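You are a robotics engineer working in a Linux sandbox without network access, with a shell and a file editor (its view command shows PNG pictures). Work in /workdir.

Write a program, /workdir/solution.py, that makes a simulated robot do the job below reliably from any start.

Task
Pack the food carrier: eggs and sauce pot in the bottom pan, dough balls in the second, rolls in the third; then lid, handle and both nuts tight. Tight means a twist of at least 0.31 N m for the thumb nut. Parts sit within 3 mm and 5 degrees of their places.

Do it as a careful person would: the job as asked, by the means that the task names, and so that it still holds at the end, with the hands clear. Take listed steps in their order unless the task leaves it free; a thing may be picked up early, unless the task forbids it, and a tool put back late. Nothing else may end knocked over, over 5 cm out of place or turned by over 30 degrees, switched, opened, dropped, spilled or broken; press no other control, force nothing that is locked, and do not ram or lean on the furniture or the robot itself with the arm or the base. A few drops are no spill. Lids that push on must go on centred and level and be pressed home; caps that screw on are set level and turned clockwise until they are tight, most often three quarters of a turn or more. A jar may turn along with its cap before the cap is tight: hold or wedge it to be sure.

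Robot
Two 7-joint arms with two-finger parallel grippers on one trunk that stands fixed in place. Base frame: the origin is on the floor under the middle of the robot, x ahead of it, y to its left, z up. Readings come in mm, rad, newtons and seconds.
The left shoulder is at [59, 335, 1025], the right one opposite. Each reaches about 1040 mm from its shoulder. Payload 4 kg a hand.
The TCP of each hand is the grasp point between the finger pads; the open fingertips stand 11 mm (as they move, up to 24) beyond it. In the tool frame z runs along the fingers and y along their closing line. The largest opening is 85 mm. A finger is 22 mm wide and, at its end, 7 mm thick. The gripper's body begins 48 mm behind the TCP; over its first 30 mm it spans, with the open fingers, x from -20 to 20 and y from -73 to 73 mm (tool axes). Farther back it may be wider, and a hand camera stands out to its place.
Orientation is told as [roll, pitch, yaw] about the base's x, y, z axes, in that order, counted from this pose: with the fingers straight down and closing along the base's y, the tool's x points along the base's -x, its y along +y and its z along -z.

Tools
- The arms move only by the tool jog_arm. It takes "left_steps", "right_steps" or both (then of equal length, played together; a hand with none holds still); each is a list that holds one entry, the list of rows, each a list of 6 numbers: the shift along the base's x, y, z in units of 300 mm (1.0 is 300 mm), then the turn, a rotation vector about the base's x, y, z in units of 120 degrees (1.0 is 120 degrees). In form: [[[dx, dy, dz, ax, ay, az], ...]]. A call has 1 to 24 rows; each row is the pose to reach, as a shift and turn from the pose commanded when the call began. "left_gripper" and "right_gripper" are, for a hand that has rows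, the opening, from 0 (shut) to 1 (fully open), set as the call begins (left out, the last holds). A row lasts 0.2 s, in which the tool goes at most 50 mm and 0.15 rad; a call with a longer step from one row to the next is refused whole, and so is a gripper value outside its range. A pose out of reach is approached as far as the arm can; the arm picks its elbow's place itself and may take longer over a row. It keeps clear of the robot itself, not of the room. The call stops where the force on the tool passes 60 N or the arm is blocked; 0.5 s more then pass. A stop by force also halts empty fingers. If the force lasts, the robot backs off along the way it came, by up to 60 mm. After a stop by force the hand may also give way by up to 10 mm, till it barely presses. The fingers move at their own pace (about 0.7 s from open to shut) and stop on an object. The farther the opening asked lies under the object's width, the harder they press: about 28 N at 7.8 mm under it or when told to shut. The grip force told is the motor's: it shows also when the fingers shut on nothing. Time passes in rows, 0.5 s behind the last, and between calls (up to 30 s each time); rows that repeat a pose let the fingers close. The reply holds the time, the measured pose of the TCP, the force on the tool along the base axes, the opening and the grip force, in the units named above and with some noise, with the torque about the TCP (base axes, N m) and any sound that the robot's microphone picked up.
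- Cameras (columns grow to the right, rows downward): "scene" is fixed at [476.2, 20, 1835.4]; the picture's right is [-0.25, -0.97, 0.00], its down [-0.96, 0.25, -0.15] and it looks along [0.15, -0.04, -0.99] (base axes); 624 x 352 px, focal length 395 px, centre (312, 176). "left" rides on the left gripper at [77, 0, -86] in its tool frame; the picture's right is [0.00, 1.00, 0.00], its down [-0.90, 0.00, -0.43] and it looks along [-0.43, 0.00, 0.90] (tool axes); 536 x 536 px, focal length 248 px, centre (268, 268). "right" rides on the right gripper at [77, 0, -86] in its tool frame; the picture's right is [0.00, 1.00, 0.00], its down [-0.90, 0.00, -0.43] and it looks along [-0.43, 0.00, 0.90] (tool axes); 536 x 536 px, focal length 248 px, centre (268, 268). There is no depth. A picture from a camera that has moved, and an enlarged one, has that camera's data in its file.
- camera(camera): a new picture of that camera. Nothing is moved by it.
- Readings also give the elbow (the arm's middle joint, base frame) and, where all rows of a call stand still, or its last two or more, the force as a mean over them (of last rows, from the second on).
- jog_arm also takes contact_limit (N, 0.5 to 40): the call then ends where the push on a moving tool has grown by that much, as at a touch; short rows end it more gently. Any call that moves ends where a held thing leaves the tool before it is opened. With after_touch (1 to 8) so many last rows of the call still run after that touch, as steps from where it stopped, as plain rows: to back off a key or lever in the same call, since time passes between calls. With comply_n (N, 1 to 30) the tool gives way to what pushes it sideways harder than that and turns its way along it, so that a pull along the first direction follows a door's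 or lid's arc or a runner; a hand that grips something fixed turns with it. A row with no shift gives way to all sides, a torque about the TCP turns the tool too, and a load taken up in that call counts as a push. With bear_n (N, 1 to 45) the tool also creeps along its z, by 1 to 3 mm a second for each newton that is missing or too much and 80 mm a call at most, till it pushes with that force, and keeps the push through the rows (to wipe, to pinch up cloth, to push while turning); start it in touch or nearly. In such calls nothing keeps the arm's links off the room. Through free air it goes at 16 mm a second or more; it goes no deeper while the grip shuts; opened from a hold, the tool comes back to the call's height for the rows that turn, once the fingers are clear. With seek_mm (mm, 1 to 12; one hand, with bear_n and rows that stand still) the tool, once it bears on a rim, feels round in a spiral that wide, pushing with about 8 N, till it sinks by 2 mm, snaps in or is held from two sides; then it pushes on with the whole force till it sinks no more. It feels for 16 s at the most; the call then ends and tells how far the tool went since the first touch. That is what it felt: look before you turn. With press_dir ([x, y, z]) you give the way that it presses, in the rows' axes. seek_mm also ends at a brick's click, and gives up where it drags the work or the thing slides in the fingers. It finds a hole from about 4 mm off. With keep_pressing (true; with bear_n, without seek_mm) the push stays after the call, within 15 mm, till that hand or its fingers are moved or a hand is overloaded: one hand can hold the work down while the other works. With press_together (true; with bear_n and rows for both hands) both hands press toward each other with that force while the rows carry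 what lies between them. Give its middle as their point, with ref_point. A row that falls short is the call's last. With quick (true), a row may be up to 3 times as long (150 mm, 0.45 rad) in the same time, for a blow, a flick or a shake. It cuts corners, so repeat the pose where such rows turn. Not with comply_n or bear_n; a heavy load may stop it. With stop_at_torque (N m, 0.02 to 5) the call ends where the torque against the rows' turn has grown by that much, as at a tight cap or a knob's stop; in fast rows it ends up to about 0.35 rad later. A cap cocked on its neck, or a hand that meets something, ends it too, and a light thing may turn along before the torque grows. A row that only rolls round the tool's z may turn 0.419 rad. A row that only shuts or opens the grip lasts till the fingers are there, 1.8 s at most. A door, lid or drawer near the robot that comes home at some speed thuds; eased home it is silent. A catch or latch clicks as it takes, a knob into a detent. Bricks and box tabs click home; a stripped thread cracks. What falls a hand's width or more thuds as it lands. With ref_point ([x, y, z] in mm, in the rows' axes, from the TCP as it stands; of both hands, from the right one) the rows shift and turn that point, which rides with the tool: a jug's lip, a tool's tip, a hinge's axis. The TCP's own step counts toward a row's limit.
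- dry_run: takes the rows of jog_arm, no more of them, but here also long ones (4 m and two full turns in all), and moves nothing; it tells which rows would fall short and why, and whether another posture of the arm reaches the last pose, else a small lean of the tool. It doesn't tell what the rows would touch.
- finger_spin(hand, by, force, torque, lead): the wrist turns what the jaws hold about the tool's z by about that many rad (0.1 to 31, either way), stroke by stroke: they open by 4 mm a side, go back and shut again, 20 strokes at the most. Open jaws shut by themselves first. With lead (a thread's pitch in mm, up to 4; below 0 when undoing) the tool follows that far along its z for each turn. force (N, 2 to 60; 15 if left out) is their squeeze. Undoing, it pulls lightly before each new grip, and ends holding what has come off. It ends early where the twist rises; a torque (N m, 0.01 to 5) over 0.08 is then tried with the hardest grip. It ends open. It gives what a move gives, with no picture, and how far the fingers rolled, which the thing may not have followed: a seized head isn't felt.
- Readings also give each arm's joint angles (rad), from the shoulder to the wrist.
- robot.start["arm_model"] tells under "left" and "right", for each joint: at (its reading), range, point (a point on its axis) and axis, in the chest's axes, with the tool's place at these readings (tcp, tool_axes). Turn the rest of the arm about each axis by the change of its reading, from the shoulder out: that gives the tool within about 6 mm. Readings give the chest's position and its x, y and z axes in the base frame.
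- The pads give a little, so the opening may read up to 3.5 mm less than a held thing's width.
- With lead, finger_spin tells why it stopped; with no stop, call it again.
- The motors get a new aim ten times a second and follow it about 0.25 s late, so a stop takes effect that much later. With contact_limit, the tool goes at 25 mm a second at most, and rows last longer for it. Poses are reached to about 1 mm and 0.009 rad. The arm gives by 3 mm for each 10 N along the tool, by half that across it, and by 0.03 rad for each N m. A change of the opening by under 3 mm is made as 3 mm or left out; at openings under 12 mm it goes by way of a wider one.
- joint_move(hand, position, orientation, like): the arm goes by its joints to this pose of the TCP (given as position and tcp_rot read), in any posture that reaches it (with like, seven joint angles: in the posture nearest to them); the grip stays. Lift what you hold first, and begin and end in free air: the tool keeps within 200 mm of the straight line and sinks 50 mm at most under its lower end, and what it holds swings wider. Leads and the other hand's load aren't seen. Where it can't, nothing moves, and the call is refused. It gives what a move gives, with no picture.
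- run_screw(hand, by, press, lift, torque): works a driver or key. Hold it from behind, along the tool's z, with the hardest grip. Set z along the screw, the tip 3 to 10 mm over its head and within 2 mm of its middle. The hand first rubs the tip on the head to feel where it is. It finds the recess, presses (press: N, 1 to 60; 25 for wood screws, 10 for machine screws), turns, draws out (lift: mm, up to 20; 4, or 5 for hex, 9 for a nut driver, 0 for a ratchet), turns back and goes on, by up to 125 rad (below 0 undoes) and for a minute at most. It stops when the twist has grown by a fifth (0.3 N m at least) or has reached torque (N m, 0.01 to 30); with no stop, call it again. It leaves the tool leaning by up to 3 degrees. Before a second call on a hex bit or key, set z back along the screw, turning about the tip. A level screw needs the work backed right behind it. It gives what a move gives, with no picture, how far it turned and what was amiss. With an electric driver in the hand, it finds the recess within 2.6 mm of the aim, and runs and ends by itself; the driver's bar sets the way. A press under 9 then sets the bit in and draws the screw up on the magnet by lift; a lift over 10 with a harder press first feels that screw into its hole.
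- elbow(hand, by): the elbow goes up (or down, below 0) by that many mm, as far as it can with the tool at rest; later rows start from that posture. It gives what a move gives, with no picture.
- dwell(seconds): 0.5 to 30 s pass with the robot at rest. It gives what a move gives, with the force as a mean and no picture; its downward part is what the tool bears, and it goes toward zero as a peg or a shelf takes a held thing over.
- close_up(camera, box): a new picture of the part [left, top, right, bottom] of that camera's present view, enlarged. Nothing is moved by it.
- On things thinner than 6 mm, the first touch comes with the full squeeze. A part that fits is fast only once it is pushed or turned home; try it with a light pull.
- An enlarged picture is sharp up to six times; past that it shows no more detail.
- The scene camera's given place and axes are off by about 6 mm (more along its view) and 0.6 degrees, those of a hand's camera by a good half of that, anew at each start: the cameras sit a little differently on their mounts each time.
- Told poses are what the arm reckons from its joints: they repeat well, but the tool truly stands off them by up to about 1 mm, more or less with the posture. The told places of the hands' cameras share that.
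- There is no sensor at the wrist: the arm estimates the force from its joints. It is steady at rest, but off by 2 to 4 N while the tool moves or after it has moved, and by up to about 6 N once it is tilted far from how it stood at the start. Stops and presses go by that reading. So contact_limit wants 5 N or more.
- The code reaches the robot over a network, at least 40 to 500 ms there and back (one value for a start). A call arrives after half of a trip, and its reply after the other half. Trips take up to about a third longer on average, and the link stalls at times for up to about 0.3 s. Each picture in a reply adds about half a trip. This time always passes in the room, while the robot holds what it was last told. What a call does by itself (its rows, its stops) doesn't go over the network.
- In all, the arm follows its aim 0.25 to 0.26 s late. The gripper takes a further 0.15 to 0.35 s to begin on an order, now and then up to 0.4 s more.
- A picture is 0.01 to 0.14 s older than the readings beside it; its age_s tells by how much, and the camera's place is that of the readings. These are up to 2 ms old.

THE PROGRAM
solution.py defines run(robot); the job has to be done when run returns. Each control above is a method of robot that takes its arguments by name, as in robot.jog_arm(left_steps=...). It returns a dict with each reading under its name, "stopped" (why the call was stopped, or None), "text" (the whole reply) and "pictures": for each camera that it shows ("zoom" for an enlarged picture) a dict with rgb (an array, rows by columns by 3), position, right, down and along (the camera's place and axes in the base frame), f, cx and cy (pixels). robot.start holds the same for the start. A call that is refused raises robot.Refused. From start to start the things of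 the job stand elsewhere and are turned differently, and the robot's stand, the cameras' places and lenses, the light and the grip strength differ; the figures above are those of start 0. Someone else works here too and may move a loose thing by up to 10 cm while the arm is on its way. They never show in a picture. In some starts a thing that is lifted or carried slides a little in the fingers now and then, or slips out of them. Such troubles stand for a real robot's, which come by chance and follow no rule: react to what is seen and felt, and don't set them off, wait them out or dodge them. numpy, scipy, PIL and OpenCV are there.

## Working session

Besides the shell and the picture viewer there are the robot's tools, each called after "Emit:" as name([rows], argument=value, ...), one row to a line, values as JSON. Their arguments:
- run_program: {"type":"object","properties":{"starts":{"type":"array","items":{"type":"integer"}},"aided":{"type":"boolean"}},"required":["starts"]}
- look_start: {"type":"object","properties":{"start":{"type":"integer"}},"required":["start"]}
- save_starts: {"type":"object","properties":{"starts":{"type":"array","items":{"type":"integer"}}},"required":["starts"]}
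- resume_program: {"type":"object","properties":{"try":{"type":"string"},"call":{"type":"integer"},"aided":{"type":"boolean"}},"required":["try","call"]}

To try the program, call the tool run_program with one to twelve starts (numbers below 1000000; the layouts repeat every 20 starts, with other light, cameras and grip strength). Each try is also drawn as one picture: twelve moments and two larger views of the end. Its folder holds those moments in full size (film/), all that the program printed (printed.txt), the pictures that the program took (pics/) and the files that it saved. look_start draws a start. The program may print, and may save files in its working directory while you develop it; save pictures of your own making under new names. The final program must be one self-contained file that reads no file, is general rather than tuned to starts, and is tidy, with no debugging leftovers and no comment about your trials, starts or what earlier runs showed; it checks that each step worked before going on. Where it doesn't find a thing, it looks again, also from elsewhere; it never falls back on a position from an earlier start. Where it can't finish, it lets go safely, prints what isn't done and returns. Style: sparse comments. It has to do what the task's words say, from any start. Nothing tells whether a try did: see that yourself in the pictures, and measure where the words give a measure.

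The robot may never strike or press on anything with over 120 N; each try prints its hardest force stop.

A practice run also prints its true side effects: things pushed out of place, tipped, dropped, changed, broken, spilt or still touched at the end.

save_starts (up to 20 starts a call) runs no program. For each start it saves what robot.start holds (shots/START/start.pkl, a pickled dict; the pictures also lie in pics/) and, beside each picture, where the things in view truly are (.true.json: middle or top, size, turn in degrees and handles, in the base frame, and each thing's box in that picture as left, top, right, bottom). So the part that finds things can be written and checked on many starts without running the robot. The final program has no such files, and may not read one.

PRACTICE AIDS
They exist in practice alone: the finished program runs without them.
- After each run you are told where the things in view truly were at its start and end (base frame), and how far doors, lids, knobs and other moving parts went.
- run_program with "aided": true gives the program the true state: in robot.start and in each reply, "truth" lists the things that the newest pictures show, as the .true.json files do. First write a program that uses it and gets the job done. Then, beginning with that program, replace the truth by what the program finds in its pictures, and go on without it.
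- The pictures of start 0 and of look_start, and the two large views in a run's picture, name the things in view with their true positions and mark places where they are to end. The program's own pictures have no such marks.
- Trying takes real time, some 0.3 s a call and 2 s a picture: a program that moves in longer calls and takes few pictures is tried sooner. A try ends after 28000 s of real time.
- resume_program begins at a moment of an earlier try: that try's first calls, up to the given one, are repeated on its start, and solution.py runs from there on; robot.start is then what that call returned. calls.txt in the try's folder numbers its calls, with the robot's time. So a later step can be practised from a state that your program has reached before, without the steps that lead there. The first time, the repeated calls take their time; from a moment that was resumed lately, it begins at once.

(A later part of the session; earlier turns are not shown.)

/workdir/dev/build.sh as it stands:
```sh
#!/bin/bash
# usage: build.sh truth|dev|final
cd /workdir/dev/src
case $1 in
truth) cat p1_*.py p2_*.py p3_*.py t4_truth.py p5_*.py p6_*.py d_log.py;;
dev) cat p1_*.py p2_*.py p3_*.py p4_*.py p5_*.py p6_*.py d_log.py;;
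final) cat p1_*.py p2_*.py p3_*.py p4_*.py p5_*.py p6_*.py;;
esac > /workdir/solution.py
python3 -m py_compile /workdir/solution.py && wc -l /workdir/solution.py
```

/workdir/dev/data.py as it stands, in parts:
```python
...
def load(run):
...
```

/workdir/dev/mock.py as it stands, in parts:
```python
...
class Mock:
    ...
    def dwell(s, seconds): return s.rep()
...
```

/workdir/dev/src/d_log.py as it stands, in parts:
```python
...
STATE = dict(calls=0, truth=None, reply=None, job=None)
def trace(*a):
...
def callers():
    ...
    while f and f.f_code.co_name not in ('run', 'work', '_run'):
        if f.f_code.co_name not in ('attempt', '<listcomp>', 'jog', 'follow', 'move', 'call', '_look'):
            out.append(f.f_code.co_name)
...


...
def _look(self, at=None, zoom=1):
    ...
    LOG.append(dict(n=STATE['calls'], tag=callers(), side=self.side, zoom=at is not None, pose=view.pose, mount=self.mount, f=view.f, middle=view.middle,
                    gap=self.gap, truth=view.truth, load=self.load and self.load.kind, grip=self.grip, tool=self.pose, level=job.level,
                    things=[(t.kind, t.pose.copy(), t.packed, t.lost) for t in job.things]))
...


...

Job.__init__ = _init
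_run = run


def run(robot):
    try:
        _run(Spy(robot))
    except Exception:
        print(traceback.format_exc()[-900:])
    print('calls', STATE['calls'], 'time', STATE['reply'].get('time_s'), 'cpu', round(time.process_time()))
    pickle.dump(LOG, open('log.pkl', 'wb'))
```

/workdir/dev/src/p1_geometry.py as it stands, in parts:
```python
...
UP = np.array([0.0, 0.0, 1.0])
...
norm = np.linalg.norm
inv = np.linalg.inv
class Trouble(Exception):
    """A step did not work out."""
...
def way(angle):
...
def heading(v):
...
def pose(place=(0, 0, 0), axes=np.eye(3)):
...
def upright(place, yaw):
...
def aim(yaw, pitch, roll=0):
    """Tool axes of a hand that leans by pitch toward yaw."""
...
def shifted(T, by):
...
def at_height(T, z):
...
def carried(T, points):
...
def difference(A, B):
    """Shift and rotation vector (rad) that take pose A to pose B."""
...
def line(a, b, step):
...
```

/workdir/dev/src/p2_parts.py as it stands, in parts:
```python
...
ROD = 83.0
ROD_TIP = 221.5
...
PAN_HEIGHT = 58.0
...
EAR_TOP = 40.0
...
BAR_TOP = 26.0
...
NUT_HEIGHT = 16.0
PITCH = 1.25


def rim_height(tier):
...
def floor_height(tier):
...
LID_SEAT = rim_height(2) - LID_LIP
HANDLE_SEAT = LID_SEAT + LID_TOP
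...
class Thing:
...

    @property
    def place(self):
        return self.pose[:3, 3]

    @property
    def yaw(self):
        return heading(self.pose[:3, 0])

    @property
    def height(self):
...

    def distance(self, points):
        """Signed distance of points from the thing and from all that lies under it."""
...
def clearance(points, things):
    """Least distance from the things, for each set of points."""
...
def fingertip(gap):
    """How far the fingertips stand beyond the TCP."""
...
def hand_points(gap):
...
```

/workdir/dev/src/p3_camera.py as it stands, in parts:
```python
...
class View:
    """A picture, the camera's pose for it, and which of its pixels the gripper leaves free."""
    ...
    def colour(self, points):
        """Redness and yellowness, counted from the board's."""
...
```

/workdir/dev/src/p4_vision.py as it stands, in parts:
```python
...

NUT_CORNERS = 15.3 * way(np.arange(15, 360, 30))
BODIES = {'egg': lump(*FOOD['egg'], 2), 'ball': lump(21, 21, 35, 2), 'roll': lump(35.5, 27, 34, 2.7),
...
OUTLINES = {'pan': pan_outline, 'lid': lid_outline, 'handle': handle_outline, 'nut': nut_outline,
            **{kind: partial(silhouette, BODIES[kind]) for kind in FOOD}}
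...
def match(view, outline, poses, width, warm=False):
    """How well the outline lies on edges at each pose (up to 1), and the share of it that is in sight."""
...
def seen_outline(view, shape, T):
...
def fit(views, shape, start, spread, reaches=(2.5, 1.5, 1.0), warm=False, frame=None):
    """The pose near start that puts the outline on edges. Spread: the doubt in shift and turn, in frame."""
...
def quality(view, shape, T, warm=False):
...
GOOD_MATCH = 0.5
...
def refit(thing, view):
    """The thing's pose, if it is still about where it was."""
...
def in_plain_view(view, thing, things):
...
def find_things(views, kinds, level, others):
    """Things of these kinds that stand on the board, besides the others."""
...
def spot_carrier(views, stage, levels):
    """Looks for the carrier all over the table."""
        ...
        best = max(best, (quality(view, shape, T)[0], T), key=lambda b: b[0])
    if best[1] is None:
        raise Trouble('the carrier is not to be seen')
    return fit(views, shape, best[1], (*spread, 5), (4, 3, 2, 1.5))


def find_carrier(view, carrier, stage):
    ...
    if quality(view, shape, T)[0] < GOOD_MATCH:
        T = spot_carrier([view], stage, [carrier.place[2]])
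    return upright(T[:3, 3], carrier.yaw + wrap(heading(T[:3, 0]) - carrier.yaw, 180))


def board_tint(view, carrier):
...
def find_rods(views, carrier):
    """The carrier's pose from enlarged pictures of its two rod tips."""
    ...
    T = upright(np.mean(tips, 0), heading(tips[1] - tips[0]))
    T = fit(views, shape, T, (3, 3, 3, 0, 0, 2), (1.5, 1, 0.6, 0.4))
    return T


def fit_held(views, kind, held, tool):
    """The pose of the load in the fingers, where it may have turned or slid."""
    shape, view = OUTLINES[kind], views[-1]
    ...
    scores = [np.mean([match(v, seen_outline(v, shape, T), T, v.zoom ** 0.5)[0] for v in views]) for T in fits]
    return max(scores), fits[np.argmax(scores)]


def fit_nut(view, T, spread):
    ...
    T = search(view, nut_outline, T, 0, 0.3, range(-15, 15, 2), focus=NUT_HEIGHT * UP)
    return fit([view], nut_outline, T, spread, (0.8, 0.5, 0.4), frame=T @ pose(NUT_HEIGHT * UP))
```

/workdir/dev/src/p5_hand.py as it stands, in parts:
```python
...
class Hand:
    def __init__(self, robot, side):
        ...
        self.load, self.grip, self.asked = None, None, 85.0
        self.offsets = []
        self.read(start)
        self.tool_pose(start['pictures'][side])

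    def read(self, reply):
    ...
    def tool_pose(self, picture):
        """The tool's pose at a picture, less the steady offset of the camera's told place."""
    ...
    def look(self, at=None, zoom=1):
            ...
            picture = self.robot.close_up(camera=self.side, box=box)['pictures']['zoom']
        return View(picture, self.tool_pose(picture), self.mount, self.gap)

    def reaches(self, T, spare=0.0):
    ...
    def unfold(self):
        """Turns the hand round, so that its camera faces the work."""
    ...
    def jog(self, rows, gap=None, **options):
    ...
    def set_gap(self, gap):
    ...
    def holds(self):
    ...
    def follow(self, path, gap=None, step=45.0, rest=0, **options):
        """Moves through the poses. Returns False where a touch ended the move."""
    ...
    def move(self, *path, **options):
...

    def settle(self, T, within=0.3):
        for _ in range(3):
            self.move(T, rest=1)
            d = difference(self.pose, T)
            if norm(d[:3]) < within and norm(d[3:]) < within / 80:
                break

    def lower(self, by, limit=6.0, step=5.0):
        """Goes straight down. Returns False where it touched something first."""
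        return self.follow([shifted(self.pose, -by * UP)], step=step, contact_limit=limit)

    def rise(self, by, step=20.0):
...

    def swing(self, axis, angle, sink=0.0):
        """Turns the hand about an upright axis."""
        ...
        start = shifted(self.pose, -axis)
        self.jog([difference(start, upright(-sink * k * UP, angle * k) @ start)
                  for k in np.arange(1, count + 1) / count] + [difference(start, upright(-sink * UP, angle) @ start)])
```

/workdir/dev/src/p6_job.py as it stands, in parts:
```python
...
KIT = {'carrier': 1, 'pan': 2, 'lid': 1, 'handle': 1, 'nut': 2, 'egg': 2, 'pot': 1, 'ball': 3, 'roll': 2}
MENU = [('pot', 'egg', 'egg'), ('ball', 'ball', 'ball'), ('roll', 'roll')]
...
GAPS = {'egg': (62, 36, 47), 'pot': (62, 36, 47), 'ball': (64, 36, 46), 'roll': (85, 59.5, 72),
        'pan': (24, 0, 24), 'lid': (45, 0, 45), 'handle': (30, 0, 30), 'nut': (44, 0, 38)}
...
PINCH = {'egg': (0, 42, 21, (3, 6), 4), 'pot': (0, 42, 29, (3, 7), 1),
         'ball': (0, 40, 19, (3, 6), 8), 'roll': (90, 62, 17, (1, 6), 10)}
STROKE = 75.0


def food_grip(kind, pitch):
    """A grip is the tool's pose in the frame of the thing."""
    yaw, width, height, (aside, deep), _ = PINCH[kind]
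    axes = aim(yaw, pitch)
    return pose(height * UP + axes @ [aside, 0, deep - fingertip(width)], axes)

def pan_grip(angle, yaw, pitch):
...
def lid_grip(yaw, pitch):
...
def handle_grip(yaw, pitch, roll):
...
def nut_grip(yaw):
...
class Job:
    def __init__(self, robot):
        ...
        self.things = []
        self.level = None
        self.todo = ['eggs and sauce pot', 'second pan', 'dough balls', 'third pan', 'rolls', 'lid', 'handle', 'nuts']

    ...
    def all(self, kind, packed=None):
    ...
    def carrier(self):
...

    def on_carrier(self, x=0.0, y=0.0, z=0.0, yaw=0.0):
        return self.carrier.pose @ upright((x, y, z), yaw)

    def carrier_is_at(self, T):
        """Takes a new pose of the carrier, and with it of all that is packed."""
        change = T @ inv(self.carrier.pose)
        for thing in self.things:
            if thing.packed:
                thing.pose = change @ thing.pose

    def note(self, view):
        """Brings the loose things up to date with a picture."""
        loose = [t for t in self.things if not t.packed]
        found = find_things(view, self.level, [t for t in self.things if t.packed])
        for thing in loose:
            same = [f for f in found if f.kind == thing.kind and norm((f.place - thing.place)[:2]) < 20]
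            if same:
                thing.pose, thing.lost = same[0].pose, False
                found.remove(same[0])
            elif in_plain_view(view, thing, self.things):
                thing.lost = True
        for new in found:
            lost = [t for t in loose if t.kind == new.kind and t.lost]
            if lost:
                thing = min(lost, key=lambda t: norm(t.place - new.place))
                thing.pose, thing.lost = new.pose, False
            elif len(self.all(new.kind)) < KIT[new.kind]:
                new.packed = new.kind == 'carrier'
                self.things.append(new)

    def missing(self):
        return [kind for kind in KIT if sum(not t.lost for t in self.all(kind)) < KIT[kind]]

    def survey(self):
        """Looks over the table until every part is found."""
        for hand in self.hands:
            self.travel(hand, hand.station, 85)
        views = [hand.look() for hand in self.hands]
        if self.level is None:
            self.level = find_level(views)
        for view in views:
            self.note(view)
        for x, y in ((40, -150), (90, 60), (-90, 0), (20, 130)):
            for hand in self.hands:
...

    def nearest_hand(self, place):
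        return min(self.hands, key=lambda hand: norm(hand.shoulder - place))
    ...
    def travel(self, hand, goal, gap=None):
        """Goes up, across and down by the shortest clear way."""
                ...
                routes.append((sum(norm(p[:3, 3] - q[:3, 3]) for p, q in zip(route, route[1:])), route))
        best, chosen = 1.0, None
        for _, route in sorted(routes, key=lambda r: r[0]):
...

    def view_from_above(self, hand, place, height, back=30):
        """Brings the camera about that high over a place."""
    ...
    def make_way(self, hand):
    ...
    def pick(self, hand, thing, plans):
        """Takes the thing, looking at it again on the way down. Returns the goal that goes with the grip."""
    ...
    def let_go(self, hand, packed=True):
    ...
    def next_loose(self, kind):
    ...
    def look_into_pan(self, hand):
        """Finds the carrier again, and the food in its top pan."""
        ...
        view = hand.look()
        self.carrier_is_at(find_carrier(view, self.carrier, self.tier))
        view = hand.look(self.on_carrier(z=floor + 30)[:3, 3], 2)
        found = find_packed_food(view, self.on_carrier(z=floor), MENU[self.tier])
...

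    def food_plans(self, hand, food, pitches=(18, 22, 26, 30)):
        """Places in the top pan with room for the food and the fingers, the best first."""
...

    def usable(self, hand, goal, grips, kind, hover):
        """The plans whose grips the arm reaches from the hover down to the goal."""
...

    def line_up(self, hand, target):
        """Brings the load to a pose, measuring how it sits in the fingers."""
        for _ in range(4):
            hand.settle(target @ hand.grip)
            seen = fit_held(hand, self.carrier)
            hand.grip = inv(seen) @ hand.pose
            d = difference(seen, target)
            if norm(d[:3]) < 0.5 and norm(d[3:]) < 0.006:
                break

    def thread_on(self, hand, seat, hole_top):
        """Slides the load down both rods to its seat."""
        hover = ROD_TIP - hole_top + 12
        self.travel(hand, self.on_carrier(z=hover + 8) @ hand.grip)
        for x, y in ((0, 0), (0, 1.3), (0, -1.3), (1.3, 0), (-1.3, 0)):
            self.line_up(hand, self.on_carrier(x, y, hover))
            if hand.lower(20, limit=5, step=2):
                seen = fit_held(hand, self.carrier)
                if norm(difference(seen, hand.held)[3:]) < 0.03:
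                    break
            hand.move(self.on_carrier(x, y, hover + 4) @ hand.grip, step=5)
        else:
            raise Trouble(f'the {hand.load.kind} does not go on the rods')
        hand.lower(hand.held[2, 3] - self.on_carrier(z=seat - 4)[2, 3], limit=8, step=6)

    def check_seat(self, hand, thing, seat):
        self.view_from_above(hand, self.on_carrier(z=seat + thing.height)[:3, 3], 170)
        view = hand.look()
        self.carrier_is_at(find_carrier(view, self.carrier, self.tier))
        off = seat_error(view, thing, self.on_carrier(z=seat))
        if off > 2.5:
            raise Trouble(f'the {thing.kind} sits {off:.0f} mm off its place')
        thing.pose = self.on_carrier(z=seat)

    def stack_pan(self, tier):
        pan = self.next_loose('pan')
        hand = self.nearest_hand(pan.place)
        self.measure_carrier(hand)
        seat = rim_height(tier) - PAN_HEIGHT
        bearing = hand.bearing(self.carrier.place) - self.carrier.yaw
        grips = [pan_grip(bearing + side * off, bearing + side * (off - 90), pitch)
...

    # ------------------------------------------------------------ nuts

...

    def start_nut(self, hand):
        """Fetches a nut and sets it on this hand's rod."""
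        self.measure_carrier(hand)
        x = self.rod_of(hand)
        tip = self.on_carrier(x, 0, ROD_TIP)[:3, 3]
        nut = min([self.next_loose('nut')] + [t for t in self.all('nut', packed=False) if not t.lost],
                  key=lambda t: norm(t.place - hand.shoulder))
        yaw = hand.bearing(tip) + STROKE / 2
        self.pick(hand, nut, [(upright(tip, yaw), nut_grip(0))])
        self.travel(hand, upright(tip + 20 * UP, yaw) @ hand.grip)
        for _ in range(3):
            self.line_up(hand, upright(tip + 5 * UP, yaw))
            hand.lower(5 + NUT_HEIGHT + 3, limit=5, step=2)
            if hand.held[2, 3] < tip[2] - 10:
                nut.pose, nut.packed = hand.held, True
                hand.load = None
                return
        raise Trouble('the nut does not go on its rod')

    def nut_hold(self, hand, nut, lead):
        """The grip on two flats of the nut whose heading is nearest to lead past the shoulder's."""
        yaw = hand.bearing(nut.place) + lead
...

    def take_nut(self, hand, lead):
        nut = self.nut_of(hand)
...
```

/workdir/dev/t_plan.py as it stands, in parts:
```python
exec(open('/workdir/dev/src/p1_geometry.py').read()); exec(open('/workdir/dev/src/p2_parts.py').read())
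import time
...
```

```bash
cd /workdir; cp -r dev/src dev/src_018; python3 - <<'EOF'
def sub(f, pairs):
    s=open(f).read()
    for a,b in pairs:
        if isinstance(a,tuple):
            i=s.index(a[0]); j=s.index(a[1],i) if a[1] else len(s)
            s=s[:i]+b+s[j:]
        else:
            assert s.count(a)==1,(a,s.count(a))
            s=s.replace(a,b)
    open(f,'w').write(s)

sub('dev/src/p4_vision.py',[
("NUT_CORNERS = 15.3","NUT_CORNERS = 15.15"),
("""    if best[1] is None:
        raise Trouble('the carrier is not to be seen')
    return fit(views, shape, best[1], (*spread, 5), (4, 3, 2, 1.5))
""","""    return None if best[1] is None else fit(views, shape, best[1], (*spread, 5), (4, 3, 2, 1.5))
"""),
("""        T = spot_carrier([view], stage, [carrier.place[2]])
""","""        T = spot_carrier([view], stage, [carrier.place[2]])
    if T is None:
        raise Trouble('the carrier is not to be seen')
"""),
("""    T = fit(views, shape, T, (3, 3, 3, 0, 0, 2), (1.5, 1, 0.6, 0.4))
    return T
""","""    T = fit(views, shape, T, (3, 3, 3, 0, 0, 2), (1.5, 1, 0.6, 0.4))
    for view, x in zip(views, (-ROD, ROD)):
        if match(view, seen_outline(view, partial(tip_outline, [x]), T), T, 2)[0] < 0.25:
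            raise Trouble('the rod tips are not to be seen')
    return T
"""),
("""    return max(scores), fits[np.argmax(scores)]
""","""    if max(scores) < GOOD_MATCH:
        raise Trouble(f'the {kind} is not to be seen in the fingers')
    return fits[np.argmax(scores)]
"""),
("""    return fit([view], nut_outline, T, spread, (0.8, 0.5, 0.4), frame=T @ pose(NUT_HEIGHT * UP))
""","""    T = fit([view], nut_outline, T, spread, (0.8, 0.5, 0.4), frame=T @ pose(NUT_HEIGHT * UP))
    if quality(view, nut_outline, T)[0] < GOOD_MATCH:
        raise Trouble('the nut is not to be seen')
    return T


def is_seated(view, kind, seat):
    T = fit([view], OUTLINES[kind], seat, (3, 3, 3, 2, 2, 3 * (kind != 'lid')), (4, 2.5, 1.5, 1))
    off = difference(seat, T)
    return quality(view, OUTLINES[kind], T)[0] > GOOD_MATCH and norm(off[:3]) < 4.5 and norm(off[3:]) < np.radians(4)


"""),
])

sub('dev/src/p5_hand.py',[
("        self.offsets = []\n","        self.offsets, self.tint = [], np.zeros(2)\n"),
("""        return View(picture, self.tool_pose(picture), self.mount, self.gap)
""","""        return View(picture, self.tool_pose(picture), self.mount, self.gap, self.tint)

    def see_load(self):
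        \"\"\"Measures how the load sits in the fingers.\"\"\"
        kind, held = self.load.kind, self.held
        if kind == 'nut':
            seen = fit_nut(self.look(held[:3, 3] + NUT_HEIGHT * UP, 3), held, (3, 3, 1, 2, 2, 10))
            seen = seen @ upright((0, 0, 0), heading((inv(seen) @ held)[:, 0]))
        elif kind == 'lid':
            seen = fit_held([self.look()], kind, held, self.pose)
        else:
            holes = carried(held, [(x, 0, HOLE_TOP[kind]) for x in (-ROD, ROD)])
            far = holes[carried(inv(self.pose), holes)[:, 0].argmax()]
            seen = fit_held([self.look(far, 3), self.look()], kind, held, self.pose)
        self.grip = inv(seen) @ self.pose
"""),
(("    def settle(self","    def lower(self"),'''    def settle(self, T, within=0.3):
        """Comes down to a pose from just above, so that the joints' friction acts as on the way on."""
        for _ in range(4):
            self.move(shifted(T, 6 * UP), T, step=3.5, rest=1)
            d = difference(self.pose, T)
            if norm(d[:2]) < within and norm(d[3:]) < within / 60:
                break

'''),
("""    def swing(self""","""    def back_off(self, by):
        self.move(self.pose @ pose(-by * UP), step=15)

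    def swing(self"""),
("""        self.jog([difference(start, upright(-sink * k * UP, angle * k) @ start)
                  for k in np.arange(1, count + 1) / count] + [difference(start, upright(-sink * UP, angle) @ start)])
""","""        shares = np.minimum(np.arange(1, count + 2) / count, 1)
        if self.jog([difference(start, upright(-sink * k * UP, angle * k) @ start) for k in shares]):
            raise Trouble(f'the {self.side} hand was stopped in its turn')

    def twist(self, readings=10):
        \"\"\"The mean torque on the hand about the upright (N m).\"\"\"
        moments = []
        for _ in range(readings):
            self.read(self.robot.dwell(seconds=0.5))
            moments.append(self.moment[2])
        return np.mean(moments)
"""),
])
sub('dev/src/p2_parts.py',[("PITCH = 1.25\n","PITCH = 1.25\nHOLE_TOP = {'pan': EAR_TOP, 'handle': BAR_TOP}\n")])

sub('dev/src/p6_job.py',[
("        self.level = None\n",""),
("""    def on_carrier(self""","""    @property
    def stage(self):
        return sum(len(self.all(kind, packed=True)) for kind in ('pan', 'lid', 'handle'))

    @property
    def level(self):
        return self.carrier.place[2]

    def on_carrier(self"""),
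(("    def carrier_is_at(self","    def nearest_hand"),'''    def carrier_is_at(self, T):
        """Takes a new pose of the carrier, and with it of all that is packed."""
        change = T @ inv(self.carrier.pose)
        for thing in self.things:
            thing.pose = change @ thing.pose if thing.packed else at_height(thing.pose, T[2, 3])

    def see_carrier(self, view):
        self.carrier_is_at(find_carrier(view, self.carrier, self.stage))

    def note(self, *views):
        """Brings the loose things up to date with pictures."""
        for thing in self.things:
            plain = [v for v in views if not (thing.packed or thing.lost) and in_plain_view(v, thing, self.things)]
            if plain:
                T = refit(thing, min(plain, key=lambda v: norm(v.place - thing.place)))
                thing.pose, thing.lost = (thing.pose, True) if T is None else (T, False)
        for new in find_things(views, self.missing(), self.level, [t for t in self.things if not t.lost]):
            lost = [t for t in self.all(new.kind) if t.lost]
            if lost:
                thing = min(lost, key=lambda t: norm(t.place - new.place))
                thing.pose, thing.lost = new.pose, False
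            elif new.kind in self.missing():
                self.things.append(new)

    def missing(self):
        return [kind for kind in KIT if sum(not t.lost for t in self.all(kind)) < KIT[kind]]

    def note_carrier(self, views):
        """Finds the carrier for the first time, and by it the board's height and colour."""
        T = spot_carrier(views, 0, range(660, 780, 15))
        if T is not None:
            self.things.append(Thing('carrier', T))
            self.carrier.packed = True
            for hand, view in zip(self.hands, views):
                hand.tint = view.tint = board_tint(view, self.carrier)

    def survey(self):
        """Looks over the table, from further places while a part is missing."""
        for x, y in ((0, 0), (40, -130), (90, 60), (-70, 0), (20, 130)):
            for hand in self.hands:
                self.travel(hand, shifted(hand.station, (x, y * np.sign(hand.shoulder[1]), 0)), 85)
            views = [hand.look() for hand in self.hands]
            if not self.things:
                self.note_carrier(views)
            if self.things:
                self.note(*views)
            if not self.missing():
                break
        if not self.things:
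            raise Trouble('the carrier is not to be seen')

'''),
("""        self.carrier_is_at(find_carrier(view, self.carrier, self.tier))
        view = hand.look(self.on_carrier(z=floor + 30)""","""        self.see_carrier(view)
        view = hand.look(self.on_carrier(z=floor + 30)"""),
(("    def food_plans(self","    def usable(self"),'''    def room_in_pan(self, points, but=None):
        """How far each set of points stays from the top pan's wall and from what is packed."""
        floor = self.on_carrier(z=floor_height(self.tier))[:3, 3]
        packed = [t for t in self.things if t.packed and t is not but and t.place[2] + t.height > floor[2] + 10]
        to_wall = np.where(points[..., 2] < self.level + rim_height(self.tier),
                           68 - norm((points - floor)[..., :2], axis=-1), 99)
        return np.minimum(to_wall.min(-1), clearance(points, packed))

    def packed_food(self):
        return [t for t in self.things if t.packed and t.kind in MENU[self.tier]]

    def food_plans(self, hand, kind):
        """Places in the top pan with room for the food and the fingers, the best first."""
        turn, *_, drop = PINCH[kind]
        count = len(self.packed_food())
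        middle = self.on_carrier(z=floor_height(self.tier))[:3, 3]
        above = (self.level + rim_height(self.tier) + 8 - middle[2] - drop) * UP
        bearing = hand.bearing(middle)
        wish = way(bearing + (0, -107, 93)[count] * np.sign(bearing - 180))
        enough = 3 if count < len(MENU[self.tier]) - 1 else 20
        points = hand_points(GAPS[kind][2])
        points = points[points[:, 2] > -180]
        plans = []
        for yaw in bearing + np.arange(-50, 51, 10):
            goals = shifted(np.tile(upright(middle + drop * UP, yaw - turn), (len(SPOTS), 1, 1)), SPOTS)
            for_food = self.room_in_pan(carried(goals, girth(kind) - drop * UP))
            for pitch in (18, 22, 26, 30):
                grip = food_grip(kind, pitch)
                ok = (for_food > -2) & hand.reaches(shifted(goals @ grip, above))
                if ok.any():
                    room = np.minimum(self.room_in_pan(carried(goals[ok] @ grip, points)), for_food[ok] + 1)
                    score = np.minimum(room, enough) + 0.1 * SPOTS[ok] @ wish - 0.01 * pitch - 99 * (room < -1)
                    plans.append((score.max(), goals[ok][score.argmax()], grip))
        plans = sorted([p for p in plans if p[0] > -50], key=lambda p: -p[0])
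        return [p[1:] for p in plans if p[0] > plans[0][0] - 2.5][:10]

    def pushes(self, hand, food):
        """Ways to push food aside with the shut fingers: the room won, where they begin and end."""
        points = hand_points(0)
        points = points[points[:, 2] > -100]
        spots = (SPOTS + self.on_carrier(z=floor_height(self.tier) + 20)[:3, 3])[:, None]
        room = self.room_in_pan(spots, but=food)
        for angle in range(0, 360, 15):
            steps = np.arange(0, 80, 2.0)[:, None] * way(angle)
            free = self.room_in_pan(carried(food.pose, girth(food.kind)) + steps[:, None], but=food)
            far = steps[max(np.argmax(free < min(free[0], 2) - 0.5) - 1, 0)]
            won = np.minimum(room, food.distance(spots - far)[:, 0]).max()
            for turn in (0, -30, 30) if norm(far) > 6 else ():
                T = pose(food.place + 9 * UP, aim(hand.bearing(food.place) + turn, 24)) @ pose(-fingertip(0) * UP)
                touch = steps[np.argmax(food.distance(carried(T, points) - steps[:, None]).min(1) > 0)]
                path = np.array([shifted(T, s - touch) for s in line(-3 * way(angle), far, 8)])
                if (self.room_in_pan(carried(path, points), but=food).min() > 1
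                        and hand.reaches(shifted(path, 55 * UP)).all()):
                    yield won - 0.02 * abs(turn), path[0], path[-1]

    def make_room(self, hand):
        options = [push for food in self.packed_food() for push in self.pushes(hand, food)]
        if not options:
            raise Trouble('no room in the pan')
        _, start, end = max(options, key=lambda o: o[0])
        self.travel(hand, shifted(start, 55 * UP), 0)
        if hand.lower(55, limit=5):
            hand.follow([end], step=3, contact_limit=5)
        hand.rise(start[2, 3] + 55 - hand.place[2], step=10)
        hand.set_gap(60)
        self.look_into_pan(hand)

    def pack(self, kind, count):
        if any(t.lost for t in self.all(kind)):
            self.look_into_pan(self.nearest_hand(self.carrier.place))
        if len(self.all(kind, packed=True)) >= count:
            return
        food = self.next_loose(kind)
        hand = self.nearest_hand(food.place)
        self.make_way(hand)
        for _ in range(3):
            plans = self.food_plans(hand, kind)
            if plans:
                break
            self.make_room(hand)
        else:
            raise Trouble(f'no room for the {kind}')
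        goal = inv(self.carrier.pose) @ self.pick(hand, food, plans)
        above = at_height(goal, rim_height(self.tier) + 14)
        self.travel(hand, self.carrier.pose @ above @ hand.grip)
        self.see_carrier(hand.look())
        hand.move(self.carrier.pose @ above @ hand.grip, rest=1)
        hand.lower(above[2, 3] - goal[2, 3], limit=5)
        if hand.held[2, 3] > self.level + goal[2, 3] + 8:
            raise Trouble(f'the {kind} did not go into the pan')
        self.let_go(hand)
        hand.rise(above[2, 3] - goal[2, 3], step=10)
        self.look_into_pan(hand)
        if len(self.all(kind, packed=True)) < count:
            raise Trouble(f'the {kind} is not in the pan')

    # ------------------------------------------------------------ pans, lid and handle

    def measure_carrier(self, hand):
        self.make_way(hand)
        self.view_from_above(hand, self.on_carrier(z=ROD_TIP)[:3, 3], 140, back=20)
        self.see_carrier(hand.look())
        views = [hand.look(self.on_carrier(x, 0, ROD_TIP)[:3, 3], 4) for x in (-ROD, ROD)]
        self.carrier_is_at(find_rods(views, self.carrier))

'''),
(("    def line_up(self","    # ------------------------------------------------------------ nuts"),'''    def line_up(self, hand, target):
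        """Brings the load to a pose, measuring how it sits in the fingers."""
        for _ in range(3):
            hand.see_load()
            hand.settle(target @ hand.grip)
            before = hand.grip
            hand.see_load()
            d = difference(hand.pose @ inv(before), hand.held)
            if norm(d[:2]) < 0.5 and norm(d[3:]) < 0.01:
                break

    def sink_to(self, hand, seat, step):
        """Lowers the load till it bears. Returns whether it then sits on its seat."""
        hand.lower(hand.held[2, 3] - self.level - seat + 4, limit=8, step=step)
        hand.see_load()
        off = difference(self.on_carrier(z=seat), hand.held)
        return off[2] < 2.5 and norm(off[3:5]) < np.radians(3)

    def thread_on(self, hand, seat):
        """Slides the load down both rods to its seat."""
        kind = hand.load.kind
        hover = ROD_TIP - HOLE_TOP[kind] + 13
        self.travel(hand, self.on_carrier(z=hover + 8) @ hand.grip)
        for x, y, turn in ((0, 0, 0), (0, 0, 0.8), (0, 0, -0.8), (0, 1.4, 0), (0, -1.4, 0), (1.4, 0, 0), (-1.4, 0, 0)):
            self.line_up(hand, self.on_carrier(x, y, hover, turn))
            before = hand.grip
            if hand.lower(20, limit=5, step=2):
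                hand.see_load()
                if norm(difference(before, hand.grip)[3:]) < 0.03 and self.sink_to(hand, seat, 6):
                    return
            hand.move(self.on_carrier(x, y, hover + 4, turn) @ hand.grip, step=8)
        raise Trouble(f'the {kind} does not go down the rods')

    def leave_seated(self, hand, seat):
        thing = self.let_go(hand)
        thing.pose = self.on_carrier(z=seat)
        hand.rise(35, step=10)

    def check_seat(self, kind, seat):
        hand = min(self.hands, key=lambda hand: norm(hand.place - self.carrier.place))
        self.view_from_above(hand, self.on_carrier(z=seat + self.all(kind)[0].height)[:3, 3], 170)
        view = hand.look()
        self.see_carrier(view)
        if not is_seated(view, kind, self.on_carrier(z=seat)):
            raise Trouble(f'the {kind} is not seen on its seat')

    def stack_pan(self, tier):
        seat = rim_height(tier) - PAN_HEIGHT
        if self.tier < tier:
            pan = self.next_loose('pan')
            hand = self.nearest_hand(pan.place)
            self.measure_carrier(hand)
            bearing = hand.bearing(self.carrier.place) - self.carrier.yaw
            grips = [pan_grip(bearing + side * off, bearing + side * (off - 90), pitch)
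                     for pitch, off, side in product((26, 32), (47, 57, 37, 27, 67), (1, -1))]
            self.pick(hand, pan, self.usable(hand, seat, grips, 'pan', ROD_TIP - EAR_TOP + 20))
            self.thread_on(hand, seat)
            self.leave_seated(hand, seat)
        self.check_seat('pan', seat)

    def put_lid(self):
        if self.all('lid', packed=True):
            return self.check_seat('lid', LID_SEAT)
        lid = self.next_loose('lid')
        hand = self.nearest_hand(lid.place)
        self.measure_carrier(hand)
        bearing = hand.bearing(self.carrier.place) - self.carrier.yaw
        grips = [lid_grip(bearing + turn, pitch) for pitch, turn in product((28, 33), (0, -15, 15))]
        self.pick(hand, lid, self.usable(hand, LID_SEAT, grips, 'lid', LID_SEAT + 30))
        self.travel(hand, self.on_carrier(z=LID_SEAT + 25) @ hand.grip)
        for x, y in NEAR_MISSES:
            self.line_up(hand, self.on_carrier(x, y, LID_SEAT + 11))
            if self.sink_to(hand, LID_SEAT, 2):
                self.leave_seated(hand, LID_SEAT)
                return self.check_seat('lid', LID_SEAT)
            hand.rise(12, step=6)
        raise Trouble('the lid does not go into the pan')

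    def put_handle(self):
        if not self.all('handle', packed=True):
            handle = self.next_loose('handle')
            hand = self.nearest_hand(handle.place)
            self.measure_carrier(hand)
            grips = [handle_grip(yaw, pitch, roll) for pitch, roll, yaw in product((6, 12), (-25, 25), (0, 180))]
            self.pick(hand, handle, self.usable(hand, HANDLE_SEAT, grips, 'handle', ROD_TIP - BAR_TOP + 20))
            self.thread_on(hand, HANDLE_SEAT)
            self.leave_seated(hand, HANDLE_SEAT)
        self.check_seat('handle', HANDLE_SEAT)

'''),
(("    def usable(self","    def line_up(self"),'''    def usable(self, hand, seat, grips, kind, hover):
        """The plans whose grips the arm reaches from the hover down to the seat."""
        goal, above = self.on_carrier(z=seat), self.on_carrier(z=hover)
        points = hand_points(GAPS[kind][2])
        return [(goal, g) for g in grips if hand.reaches(goal @ g) and hand.reaches(above @ g)
                and clearance(carried(goal @ g, points), [self.carrier]) > 5]

'''),
(("    def start_nut(self","    def nut_hold(self"),'''    def start_nut(self, hand):
        """Fetches a nut and sets it on this hand's rod."""
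        if self.nut_of(hand):
            return
        self.measure_carrier(hand)
        tip = self.on_carrier(self.rod_of(hand), 0, ROD_TIP)[:3, 3]
        nut = min([self.next_loose('nut')] + [t for t in self.all('nut', packed=False) if not t.lost],
                  key=lambda t: norm(t.place - hand.shoulder))
        yaw = hand.bearing(tip)
        self.pick(hand, nut, [(upright(tip, yaw), nut_grip(0))])
        self.travel(hand, upright(tip + 20 * UP, yaw) @ hand.grip)
        for x, y in NEAR_MISSES:
            self.line_up(hand, upright(tip + (x, y, 5), yaw))
            hand.lower(5 + NUT_HEIGHT + 3, limit=5, step=2)
            if hand.held[2, 3] < tip[2] - 10:
                self.let_go(hand).pose = upright((*tip[:2], hand_z := 0), yaw)
                return
            hand.rise(8, step=4)
        raise Trouble('the nut does not go on its rod')

'''),
])
EOF
grep -n "def nut_hold" -A200 dev/src/p6_job.py | head -5; python3 dev/tr.py 018_start2 1 700 "nut" | grep -E "start_nut/lower|stroke/look" | cut -c1-170 | head -24
```

```text
492:    def nut_hold(self, hand, nut, lead):
493-        """The grip on two flats of the nut whose heading is nearest to lead past the shoulder's."""
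494-        yaw = hand.bearing(nut.place) + lead
495-        return upright(nut.place, yaw + wrap(nut.yaw - yaw, 30)) @ nut_grip(0)
496-
339 494.4 jog l run_nut_down/start_nut/lower 12 p [780.6 119.9 961.8] [ 0. 30.4 -157. ] F [1.2 0.9 2.5] gap 28.1 28.5
344 None close_up left run_nut_down/stroke/look  nut(614 75 736 y-90 t0)  nut(789 123 941 y-120 t0)
349 None close_up left run_nut_down/stroke/look  nut(614 75 736 y-90 t0)  nut(789 123 941 y164 t0)
354 None close_up left run_nut_down/stroke/look  nut(614 75 736 y-90 t0)  nut(789 123 941 y96 t0)
359 None close_up left run_nut_down/stroke/look  nut(614 75 736 y-90 t0)  nut(789 123 941 y27 t0)
364 None close_up left run_nut_down/stroke/look  nut(614 75 736 y-90 t0)  nut(789 123 940 y-48 t0)
369 None close_up left run_nut_down/stroke/look  nut(614 75 736 y-90 t0)  nut(789 122 940 y-124 t0)
374 None close_up left run_nut_down/stroke/look  nut(614 75 736 y-90 t0)  nut(789 122 940 y155 t0)
379 None close_up left run_nut_down/stroke/look  nut(614 75 736 y-90 t0)  nut(789 122 940 y74 t0)
384 None close_up left run_nut_down/stroke/look  nut(614 75 736 y-90 t0)  nut(789 122 939 y5 t0)
389 None close_up left run_nut_down/stroke/look  nut(614 75 736 y-90 t0)  nut(789 122 939 y-63 t0)
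394 None close_up left run_nut_down/stroke/look  nut(614 75 736 y-90 t0)  nut(789 122 939 y-139 t0)
399 None close_up left run_nut_down/stroke/look  nut(614 75 736 y-90 t0)  nut(789 122 939 y139 t0)
404 None close_up left run_nut_down/stroke/look  nut(614 75 736 y-90 t0)  nut(789 122 938 y63 t0)
409 None close_up left run_nut_down/stroke/look  nut(614 75 736 y-90 t0)  nut(789 122 938 y-18 t0)
414 None close_up left run_nut_down/stroke/look  nut(614 75 736 y-90 t0)  nut(789 122 938 y-86 t0)
419 None close_up left run_nut_down/stroke/look  nut(614 75 736 y-90 t0)  nut(789 122 937 y-155 t0)
424 None close_up left run_nut_down/stroke/look  nut(614 75 736 y-90 t0)  nut(789 122 937 y131 t0)
429 None close_up left run_nut_down/stroke/look  nut(614 75 736 y-90 t0)  nut(789 122 937 y50 t0)
462 707.9 jog r run_nut_down/start_nut/lower 12 p [784.4 -51.6 961.6] [ -0.1 30. -121.2] F [0.7 1.2 2.6] gap 28.7 28.7 STOP row 12 (right hand): the force on the tool cha
467 None close_up right run_nut_down/stroke/look  nut(789 -44 941 y-129 t0)  nut(789 122 937 y50 t0)
472 None close_up right run_nut_down/stroke/look  nut(789 -44 941 y155 t0)  nut(789 122 937 y50 t0)
477 None close_up right run_nut_down/stroke/look  nut(789 -44 941 y80 t0)  nut(789 122 937 y50 t0)
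482 None close_up right run_nut_down/stroke/look  nut(789 -44 941 y4 t0)  nut(789 122 937 y50 t0)
```

```bash
cd /workdir; cat > dev/ed.py <<'EOF'
def sub(f, pairs):
    f='/workdir/dev/src/'+f
    s=open(f).read()
    for a,b in pairs:
        if isinstance(a,tuple):
            assert s.count(a[0])==1,(a,s.count(a[0]))
            i=s.index(a[0]); j=s.index(a[1],i) if a[1] else len(s)
            s=s[:i]+b+s[j:]
        else:
            assert s.count(a)==1,(a,s.count(a))
            s=s.replace(a,b)
    open(f,'w').write(s)
EOF
python3 - <<'EOF'
exec(open('/workdir/dev/ed.py').read())
sub('p5_hand.py',[
("STROKE = 75.0\n","""STROKE = 75.0
SPOTS = np.array([(x, y, 0) for x, y in product(range(-45, 46, 3), repeat=2) if np.hypot(x, y) < 47])
NEAR_MISSES = [(0, 0), *1.4 * way(np.array([0, 180, 60, 240, 120, 300]))[:, :2]]


def girth(kind):
    return np.vstack([ring(1, 20, 24), 20 * UP]) * [*FOOD[kind][:2], 1]
"""),
])
sub('p6_job.py',[
("""                self.let_go(hand).pose = upright((*tip[:2], hand_z := 0), yaw)
                return
""","""                self.let_go(hand)
                return hand.back_off(50)
"""),
(("    def take_nut(self",None),'''    def see_nut(self, hand):
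        """Measures this hand's nut. Returns how far its flats have turned, within 15 degrees."""
        nut = self.nut_of(hand)
        seen = fit_nut(hand.look(nut.place + NUT_HEIGHT * UP, 3), nut.pose, (3, 3, 1, 0, 0, 10))
        turned = wrap(heading(seen[:3, 0]) - nut.yaw, 30)
        nut.pose = upright((*seen[:2, 3], nut.place[2]), nut.yaw + turned)
        return turned

    def reach_for_nut(self, hand, lead):
        nut = self.nut_of(hand)
        self.travel(hand, self.nut_hold(hand, nut, lead) @ pose(-45 * UP), GAPS['nut'][2])
        self.see_nut(hand)
        T = self.nut_hold(hand, nut, lead)
        hand.move(T @ pose(-40 * UP))
        if not hand.follow([T], step=5, contact_limit=6):
            raise Trouble('the fingers landed on the nut')
        self.take_nut(hand, lead)

    def take_nut(self, hand, lead):
        nut = self.nut_of(hand)
        hand.set_gap(GAPS['nut'][2])
        T = self.nut_hold(hand, nut, lead)
        turn = wrap(heading(T[:3, 1]) - heading(hand.pose[:3, 1]))
        start = shifted(hand.pose, -nut.place)
        hand.move(*[upright(nut.place, turn * k / 10) @ start for k in range(1, 10) if abs(turn) > 8], T, rest=1)
        hand.set_gap(0)
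        if not 25 < hand.gap < 33:
            raise Trouble('the fingers missed the nut')

    def stroke(self, hand):
        """Turns the nut on, and ends holding it from this hand's side. Returns whether the nut stayed put."""
        nut = self.nut_of(hand)
        if hand.side == 'left':
            self.take_nut(hand, STROKE / 2)
        sink = np.clip(nut.place[2] - self.level - NUT_SEAT, 0, PITCH * STROKE / 360)
        hand.swing(nut.place, -STROKE, sink)
        stuck = abs(self.see_nut(hand)) < 4
        nut.pose = shifted(nut.pose, -sink * (not stuck) * UP)
        if hand.side == 'right':
            self.take_nut(hand, STROKE / 2)
        return stuck

    def twist_borne(self, hand, lead):
        """The twist that the nut bears without turning (N m)."""
        self.take_nut(hand, lead)
        before, twists = hand.twist(), []
        for _ in range(3):
            hand.swing(self.nut_of(hand).place, -5)
            twists.append(hand.twist() - before)
        print('twists', hand.side, np.round(twists, 2).tolist())
        return max(twists) if abs(self.see_nut(hand)) < 4 else 0

    def tighten(self):
        """The hands turn their nuts in turn, so that one of them always holds the carrier still."""
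        leads = dict(zip(self.hands, (-STROKE / 2, STROKE / 2)))
        for hand in self.hands:
            self.reach_for_nut(hand, leads[hand])
        stuck = dict.fromkeys(self.hands, 0)
        for hand in self.hands * 40:
            if stuck[hand] < 2:
                stuck[hand] = stuck[hand] + 1 if self.stroke(hand) else 0
        twists = [self.twist_borne(hand, leads[hand] + 10 * (hand.side == 'left')) for hand in self.hands]
        for hand in self.hands:
            hand.set_gap(GAPS['nut'][2])
        for hand in self.hands:
            hand.back_off(50)
        if min(stuck.values()) < 2:
            raise Trouble('a nut does not come tight')
        if max(self.nut_of(hand).place[2] for hand in self.hands) > self.level + NUT_SEAT + 2.5:
            raise Trouble('a nut binds above its seat')

    # ------------------------------------------------------------ the whole

    def put_down(self, hand):
        """Sets the load back where it was taken."""
        self.travel(hand, shifted(hand.load.pose @ hand.grip, 40 * UP))
        hand.lower(42, limit=5)
        self.let_go(hand, packed=False)
        hand.rise(60)

    def free_hands(self):
        for hand in self.hands:
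            hand.set_gap(hand.asked)
            if hand.load and hand.holds():
                self.put_down(hand)
            elif hand.load:
                hand.load.lost, hand.load = True, None
            elif hand.asked < 20:
                hand.set_gap(hand.gap + 10)

    def attempt(self, step, *args):
        for tries_left in range(3, -1, -1):
            try:
                return step(*args)
            except Trouble as trouble:
                if not tries_left:
                    raise
                print(f'{self.todo[0]}: {trouble}; trying again')
            self.free_hands()
            self.survey()

    def work(self):
        for hand in self.hands:
            hand.unfold()
        self.survey()
        self.attempt(self.measure_carrier, self.nearest_hand(self.next_loose('pot').place))
        for tier, foods in enumerate(MENU):
            if tier:
                self.attempt(self.stack_pan, tier)
                self.todo.pop(0)
            for i, kind in enumerate(foods):
                self.attempt(self.pack, kind, foods[:i + 1].count(kind))
            self.todo.pop(0)
        for step in (self.put_lid, self.put_handle):
            self.attempt(step)
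            self.todo.pop(0)
        for hand in self.hands:
            self.attempt(self.start_nut, hand)
        self.attempt(self.tighten)
        self.todo.pop(0)

    def withdraw(self):
        self.free_hands()
        for hand in self.hands:
            self.travel(hand, hand.station, 85)


def run(robot):
    job = Job(robot)
    for part in (job.work, job.withdraw):
        try:
            part()
        except (Trouble, robot.Refused) as trouble:
            print(f'Stopped: {trouble}')
    print('Not done: ' + ', '.join(job.todo) if job.todo else 'The carrier is packed.')
'''),
(("        best, chosen = 1.0, None","    def view_from_above"),'''        best, chosen = min(1.0, self.room(hand, [hand.pose], widest)[0] - 0.5), None
        for _, route in sorted(routes, key=lambda r: r[0]):
            poses = np.array(route[1:2] + divided(route[1:-1], 12))
            if hand.reaches(poses[norm(poses[:, :3, 3] - hand.place, axis=1) > 20], -6).all():
                room = self.room(hand, poses, widest).min()
                if room > best:
                    best, chosen = room, route
                if room > 12:
                    break
        if chosen is None:
            raise Trouble(f'no clear way for the {hand.side} hand')
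        hand.move(*chosen[1:], gap=gap, step=30 if hand.load else 45, rest=1)

'''),
("""        self.carrier_is_at(find_carrier(view, self.carrier, self.stage))
""","""        self.carrier_is_at(find_carrier(view, self.carrier, self.stage))
"""),
])
sub('d_log.py',[
("tool=self.pose, level=job.level,","tool=self.pose,"),
("('attempt', '<listcomp>', 'jog', 'follow', 'move', 'call', '_look')","('attempt', '<listcomp>', '<genexpr>', 'jog', 'follow', 'move', 'call', '_look')"),
("""Job.__init__ = _init
""","""Job.__init__ = _init
_plain_trouble = Trouble.__init__


def _trouble(self, text):
    trace('TROUBLE', text)
    _plain_trouble(self, f'{text} [call {STATE["calls"]}]')


Trouble.__init__ = _trouble
"""),
])
EOF
grep -n "find_carrier\|self.tier))" dev/src/p6_job.py; dev/build.sh dev; python3 -m pyflakes solution.py 2>&1 | head; cat dev/mock.py | head -80
```

```text
79:        self.carrier_is_at(find_carrier(view, self.carrier, self.stage))
264:        floor = self.on_carrier(z=floor_height(self.tier))[:3, 3]
277:        middle = self.on_carrier(z=floor_height(self.tier))[:3, 3]
1612 /workdir/solution.py
python3.13: No module named pyflakes
import sys, pickle, json, os, numpy as np
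os.makedirs('/workdir/tmp/mock', exist_ok=True); os.chdir('/workdir/tmp/mock')
S = {}; exec(compile(open('/workdir/solution.py').read(), 'solution.py', 'exec'), S); globals().update({k: v for k, v in S.items() if not k.startswith('__')})
class Mock:
    class Refused(Exception): pass
    def __init__(s, n=0, moves={}):
        s.start = pickle.load(open(f'/workdir/shots/{n}/start.pkl', 'rb')); s.t = 0
        T = json.load(open(f'/workdir/shots/{n}/pics/000_scene.true.json'))['things']
        s.w = [[t['name'], upright(np.array(t['centre']) - HALF[NAMES[t['name']]] * UP, t['yaw'])] for t in T if t['name'] in NAMES]
        for i, (x, y, a) in moves.items(): s.w[i][1] = upright(s.w[i][1][:3, 3] + [x, y, 0], heading(s.w[i][1][:3, 0]) + a)
        s.p = {h: pose(s.start[h + '_position'], DOWN) for h in ('left', 'right')}; s.gap = {h: 85. for h in s.p}; s.held = {h: None for h in s.p}; s.turned = {}
    def rep(s, stop=None):
        r = dict(stopped=stop, text='', time_s=round(s.t, 1))
        for h, T in s.p.items():
            r.update({h + '_position': T[:3, 3].round(1).tolist(), h + '_tcp_rot': Rotation.from_matrix(T[:3, :3] @ DOWN).as_euler('xyz').tolist(), h + '_ft_force': [0, 0, 0], h + '_moment': [0, 0, 0],
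                      h + '_finger_gap': s.gap[h], h + '_grip_force': 4 if s.held[h] else 0, h + '_joint angles': [0]})
        r['truth'] = [dict(name=n, centre=(T[:3, 3] + HALF[NAMES[n]] * UP).round().tolist(), yaw=round(heading(T[:3, 0]))) for n, T in s.w]
        return r
    def joint_move(s, hand, position, orientation, like): s.p[hand] = pose(position, Rotation.from_euler('xyz', orientation).as_matrix() @ DOWN); return s.rep()
    def dwell(s, seconds): return s.rep()
    def jog_arm(s, **k):
        h = 'left' if 'left_steps' in k else 'right'; rows = np.array(k[h + '_steps'][0]) * np.repeat([300, np.radians(120)], 3); assert len(rows) <= 24
        if h + '_gripper' in k:
            g = k[h + '_gripper'] * 85; s.t += .5
            W = dict(egg=41, pot=41, ball=40, roll=61, pan=4, lid=23.5, handle=14, nut=28)
            if s.held[h] and g > s.gap[h]: s.held[h] = None
            for w in s.w:
                kd = NAMES[w[0]]; d = s.p[h][:3, 3] - w[1][:3, 3]
                if kd in W and g < W[kd] and not s.held[h] and abs(norm(d[:2]) - 69 * (kd == 'pan')) < 20 and 0 < d[2] < (85 if kd in ('pan', 'handle') else 50): s.held[h] = (w, inv(s.p[h]) @ w[1]); g = W[kd]
            s.gap[h] = g
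        P0 = s.p[h]; last = np.zeros(6); stop = None
        for r in rows:
            assert norm(r[:3] - last[:3]) <= 50 and (Rotation.from_rotvec(r[3:]) * Rotation.from_rotvec(last[3:]).inv()).magnitude() <= .15, (r, last)
            last = r; s.t += .2
            s.p[h] = pose(P0[:3, 3] + r[:3], Rotation.from_rotvec(r[3:]).as_matrix() @ P0[:3, :3])
            if s.held[h]:
                w, G = s.held[h]; N = s.p[h] @ G
                if NAMES[w[0]] == 'nut' and 925 < N[2, 3] < 936 and abs(N[0, 3] - 789) < 30:
                    s.turned[id(w)] = s.turned.get(id(w), 0) - wrap(heading(N[:3, 0]) - heading(w[1][:3, 0]))
                    if s.turned[id(w)] > 1600: continue
                if 'contact_limit' in k and NAMES[w[0]] in ('pan', 'lid', 'handle', 'nut'):
                    z = dict(pan=788.5 + 53.5 * sum(NAMES[o[0]] == 'pan' and o is not w and o[1][2, 3] > 780 for o in s.w), lid=894, handle=902.5, nut=934)[NAMES[w[0]]]
                    if N[2, 3] < z and N[2, 3] > 760: s.p[h] = shifted(s.p[h], (z - N[2, 3]) * UP); w[1] = s.p[h] @ G; stop = 'touch'; break
                w[1] = N
        s.t += .7
        return s.rep(stop)
    def pic(s, h, box=None):
        C = s.p[h] @ CAMERA; k = 1 if box is None else 536 / (box[2] - box[0]); o = box or (0, 0)
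        return dict(rgb=np.zeros((536, 536, 3), np.uint8), position=C[:3, 3], right=C[:3, 0], down=C[:3, 1], along=C[:3, 2], f=248.2 * k, cx=(268 - o[0]) * k, cy=(268 - o[1]) * k)
    def camera(s, camera): return dict(s.rep(), pictures={camera: s.pic(camera)})
    def close_up(s, camera, box): return dict(s.rep(), pictures={'zoom': s.pic(camera, box)})
if __name__ == '__main__':
    m = Mock(0, eval(sys.argv[1]) if len(sys.argv) > 1 else {}); S['run'](m)
    if len(sys.argv) < 3:
        for n, T in m.w: print(n, T[:3, 3], round(heading(T[:3, 0])))Traceback (most recent call last):
  File "<stdin>", line 2, in <module>
  File "<string>", line 10, in sub
AssertionError: ('STROKE = 75.0\n', 0)
```

```bash
ls -t /tmp/bash_jobs.$UID/ | head -3; d=$(ls -td /tmp/bash_jobs.$UID/* | sed -n 2p); ls -la $d
```

```text
8a9f268fdf51
total 108
drwxr-xr-x  9 agent agent  4096 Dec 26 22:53 .
drwxr-xr-x 22 root  root   4096 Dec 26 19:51 ..
drwxr-xr-x  2 agent agent  4096 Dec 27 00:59 __pycache__
drwxr-xr-x  4 agent agent  4096 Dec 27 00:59 dev
drwxr-xr-x  2 agent agent  4096 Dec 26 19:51 pics
drwxr-xr-x 49 agent agent  4096 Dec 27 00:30 runs
drwxr-xr-x 82 agent agent  4096 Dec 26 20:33 shots
-rw-r--r--  1 agent agent 71554 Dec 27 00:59 solution.py
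drwxr-xr-x  3 agent agent  4096 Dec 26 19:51 start0
drwxr-xr-x  3 agent agent  4096 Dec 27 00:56 tmp
```

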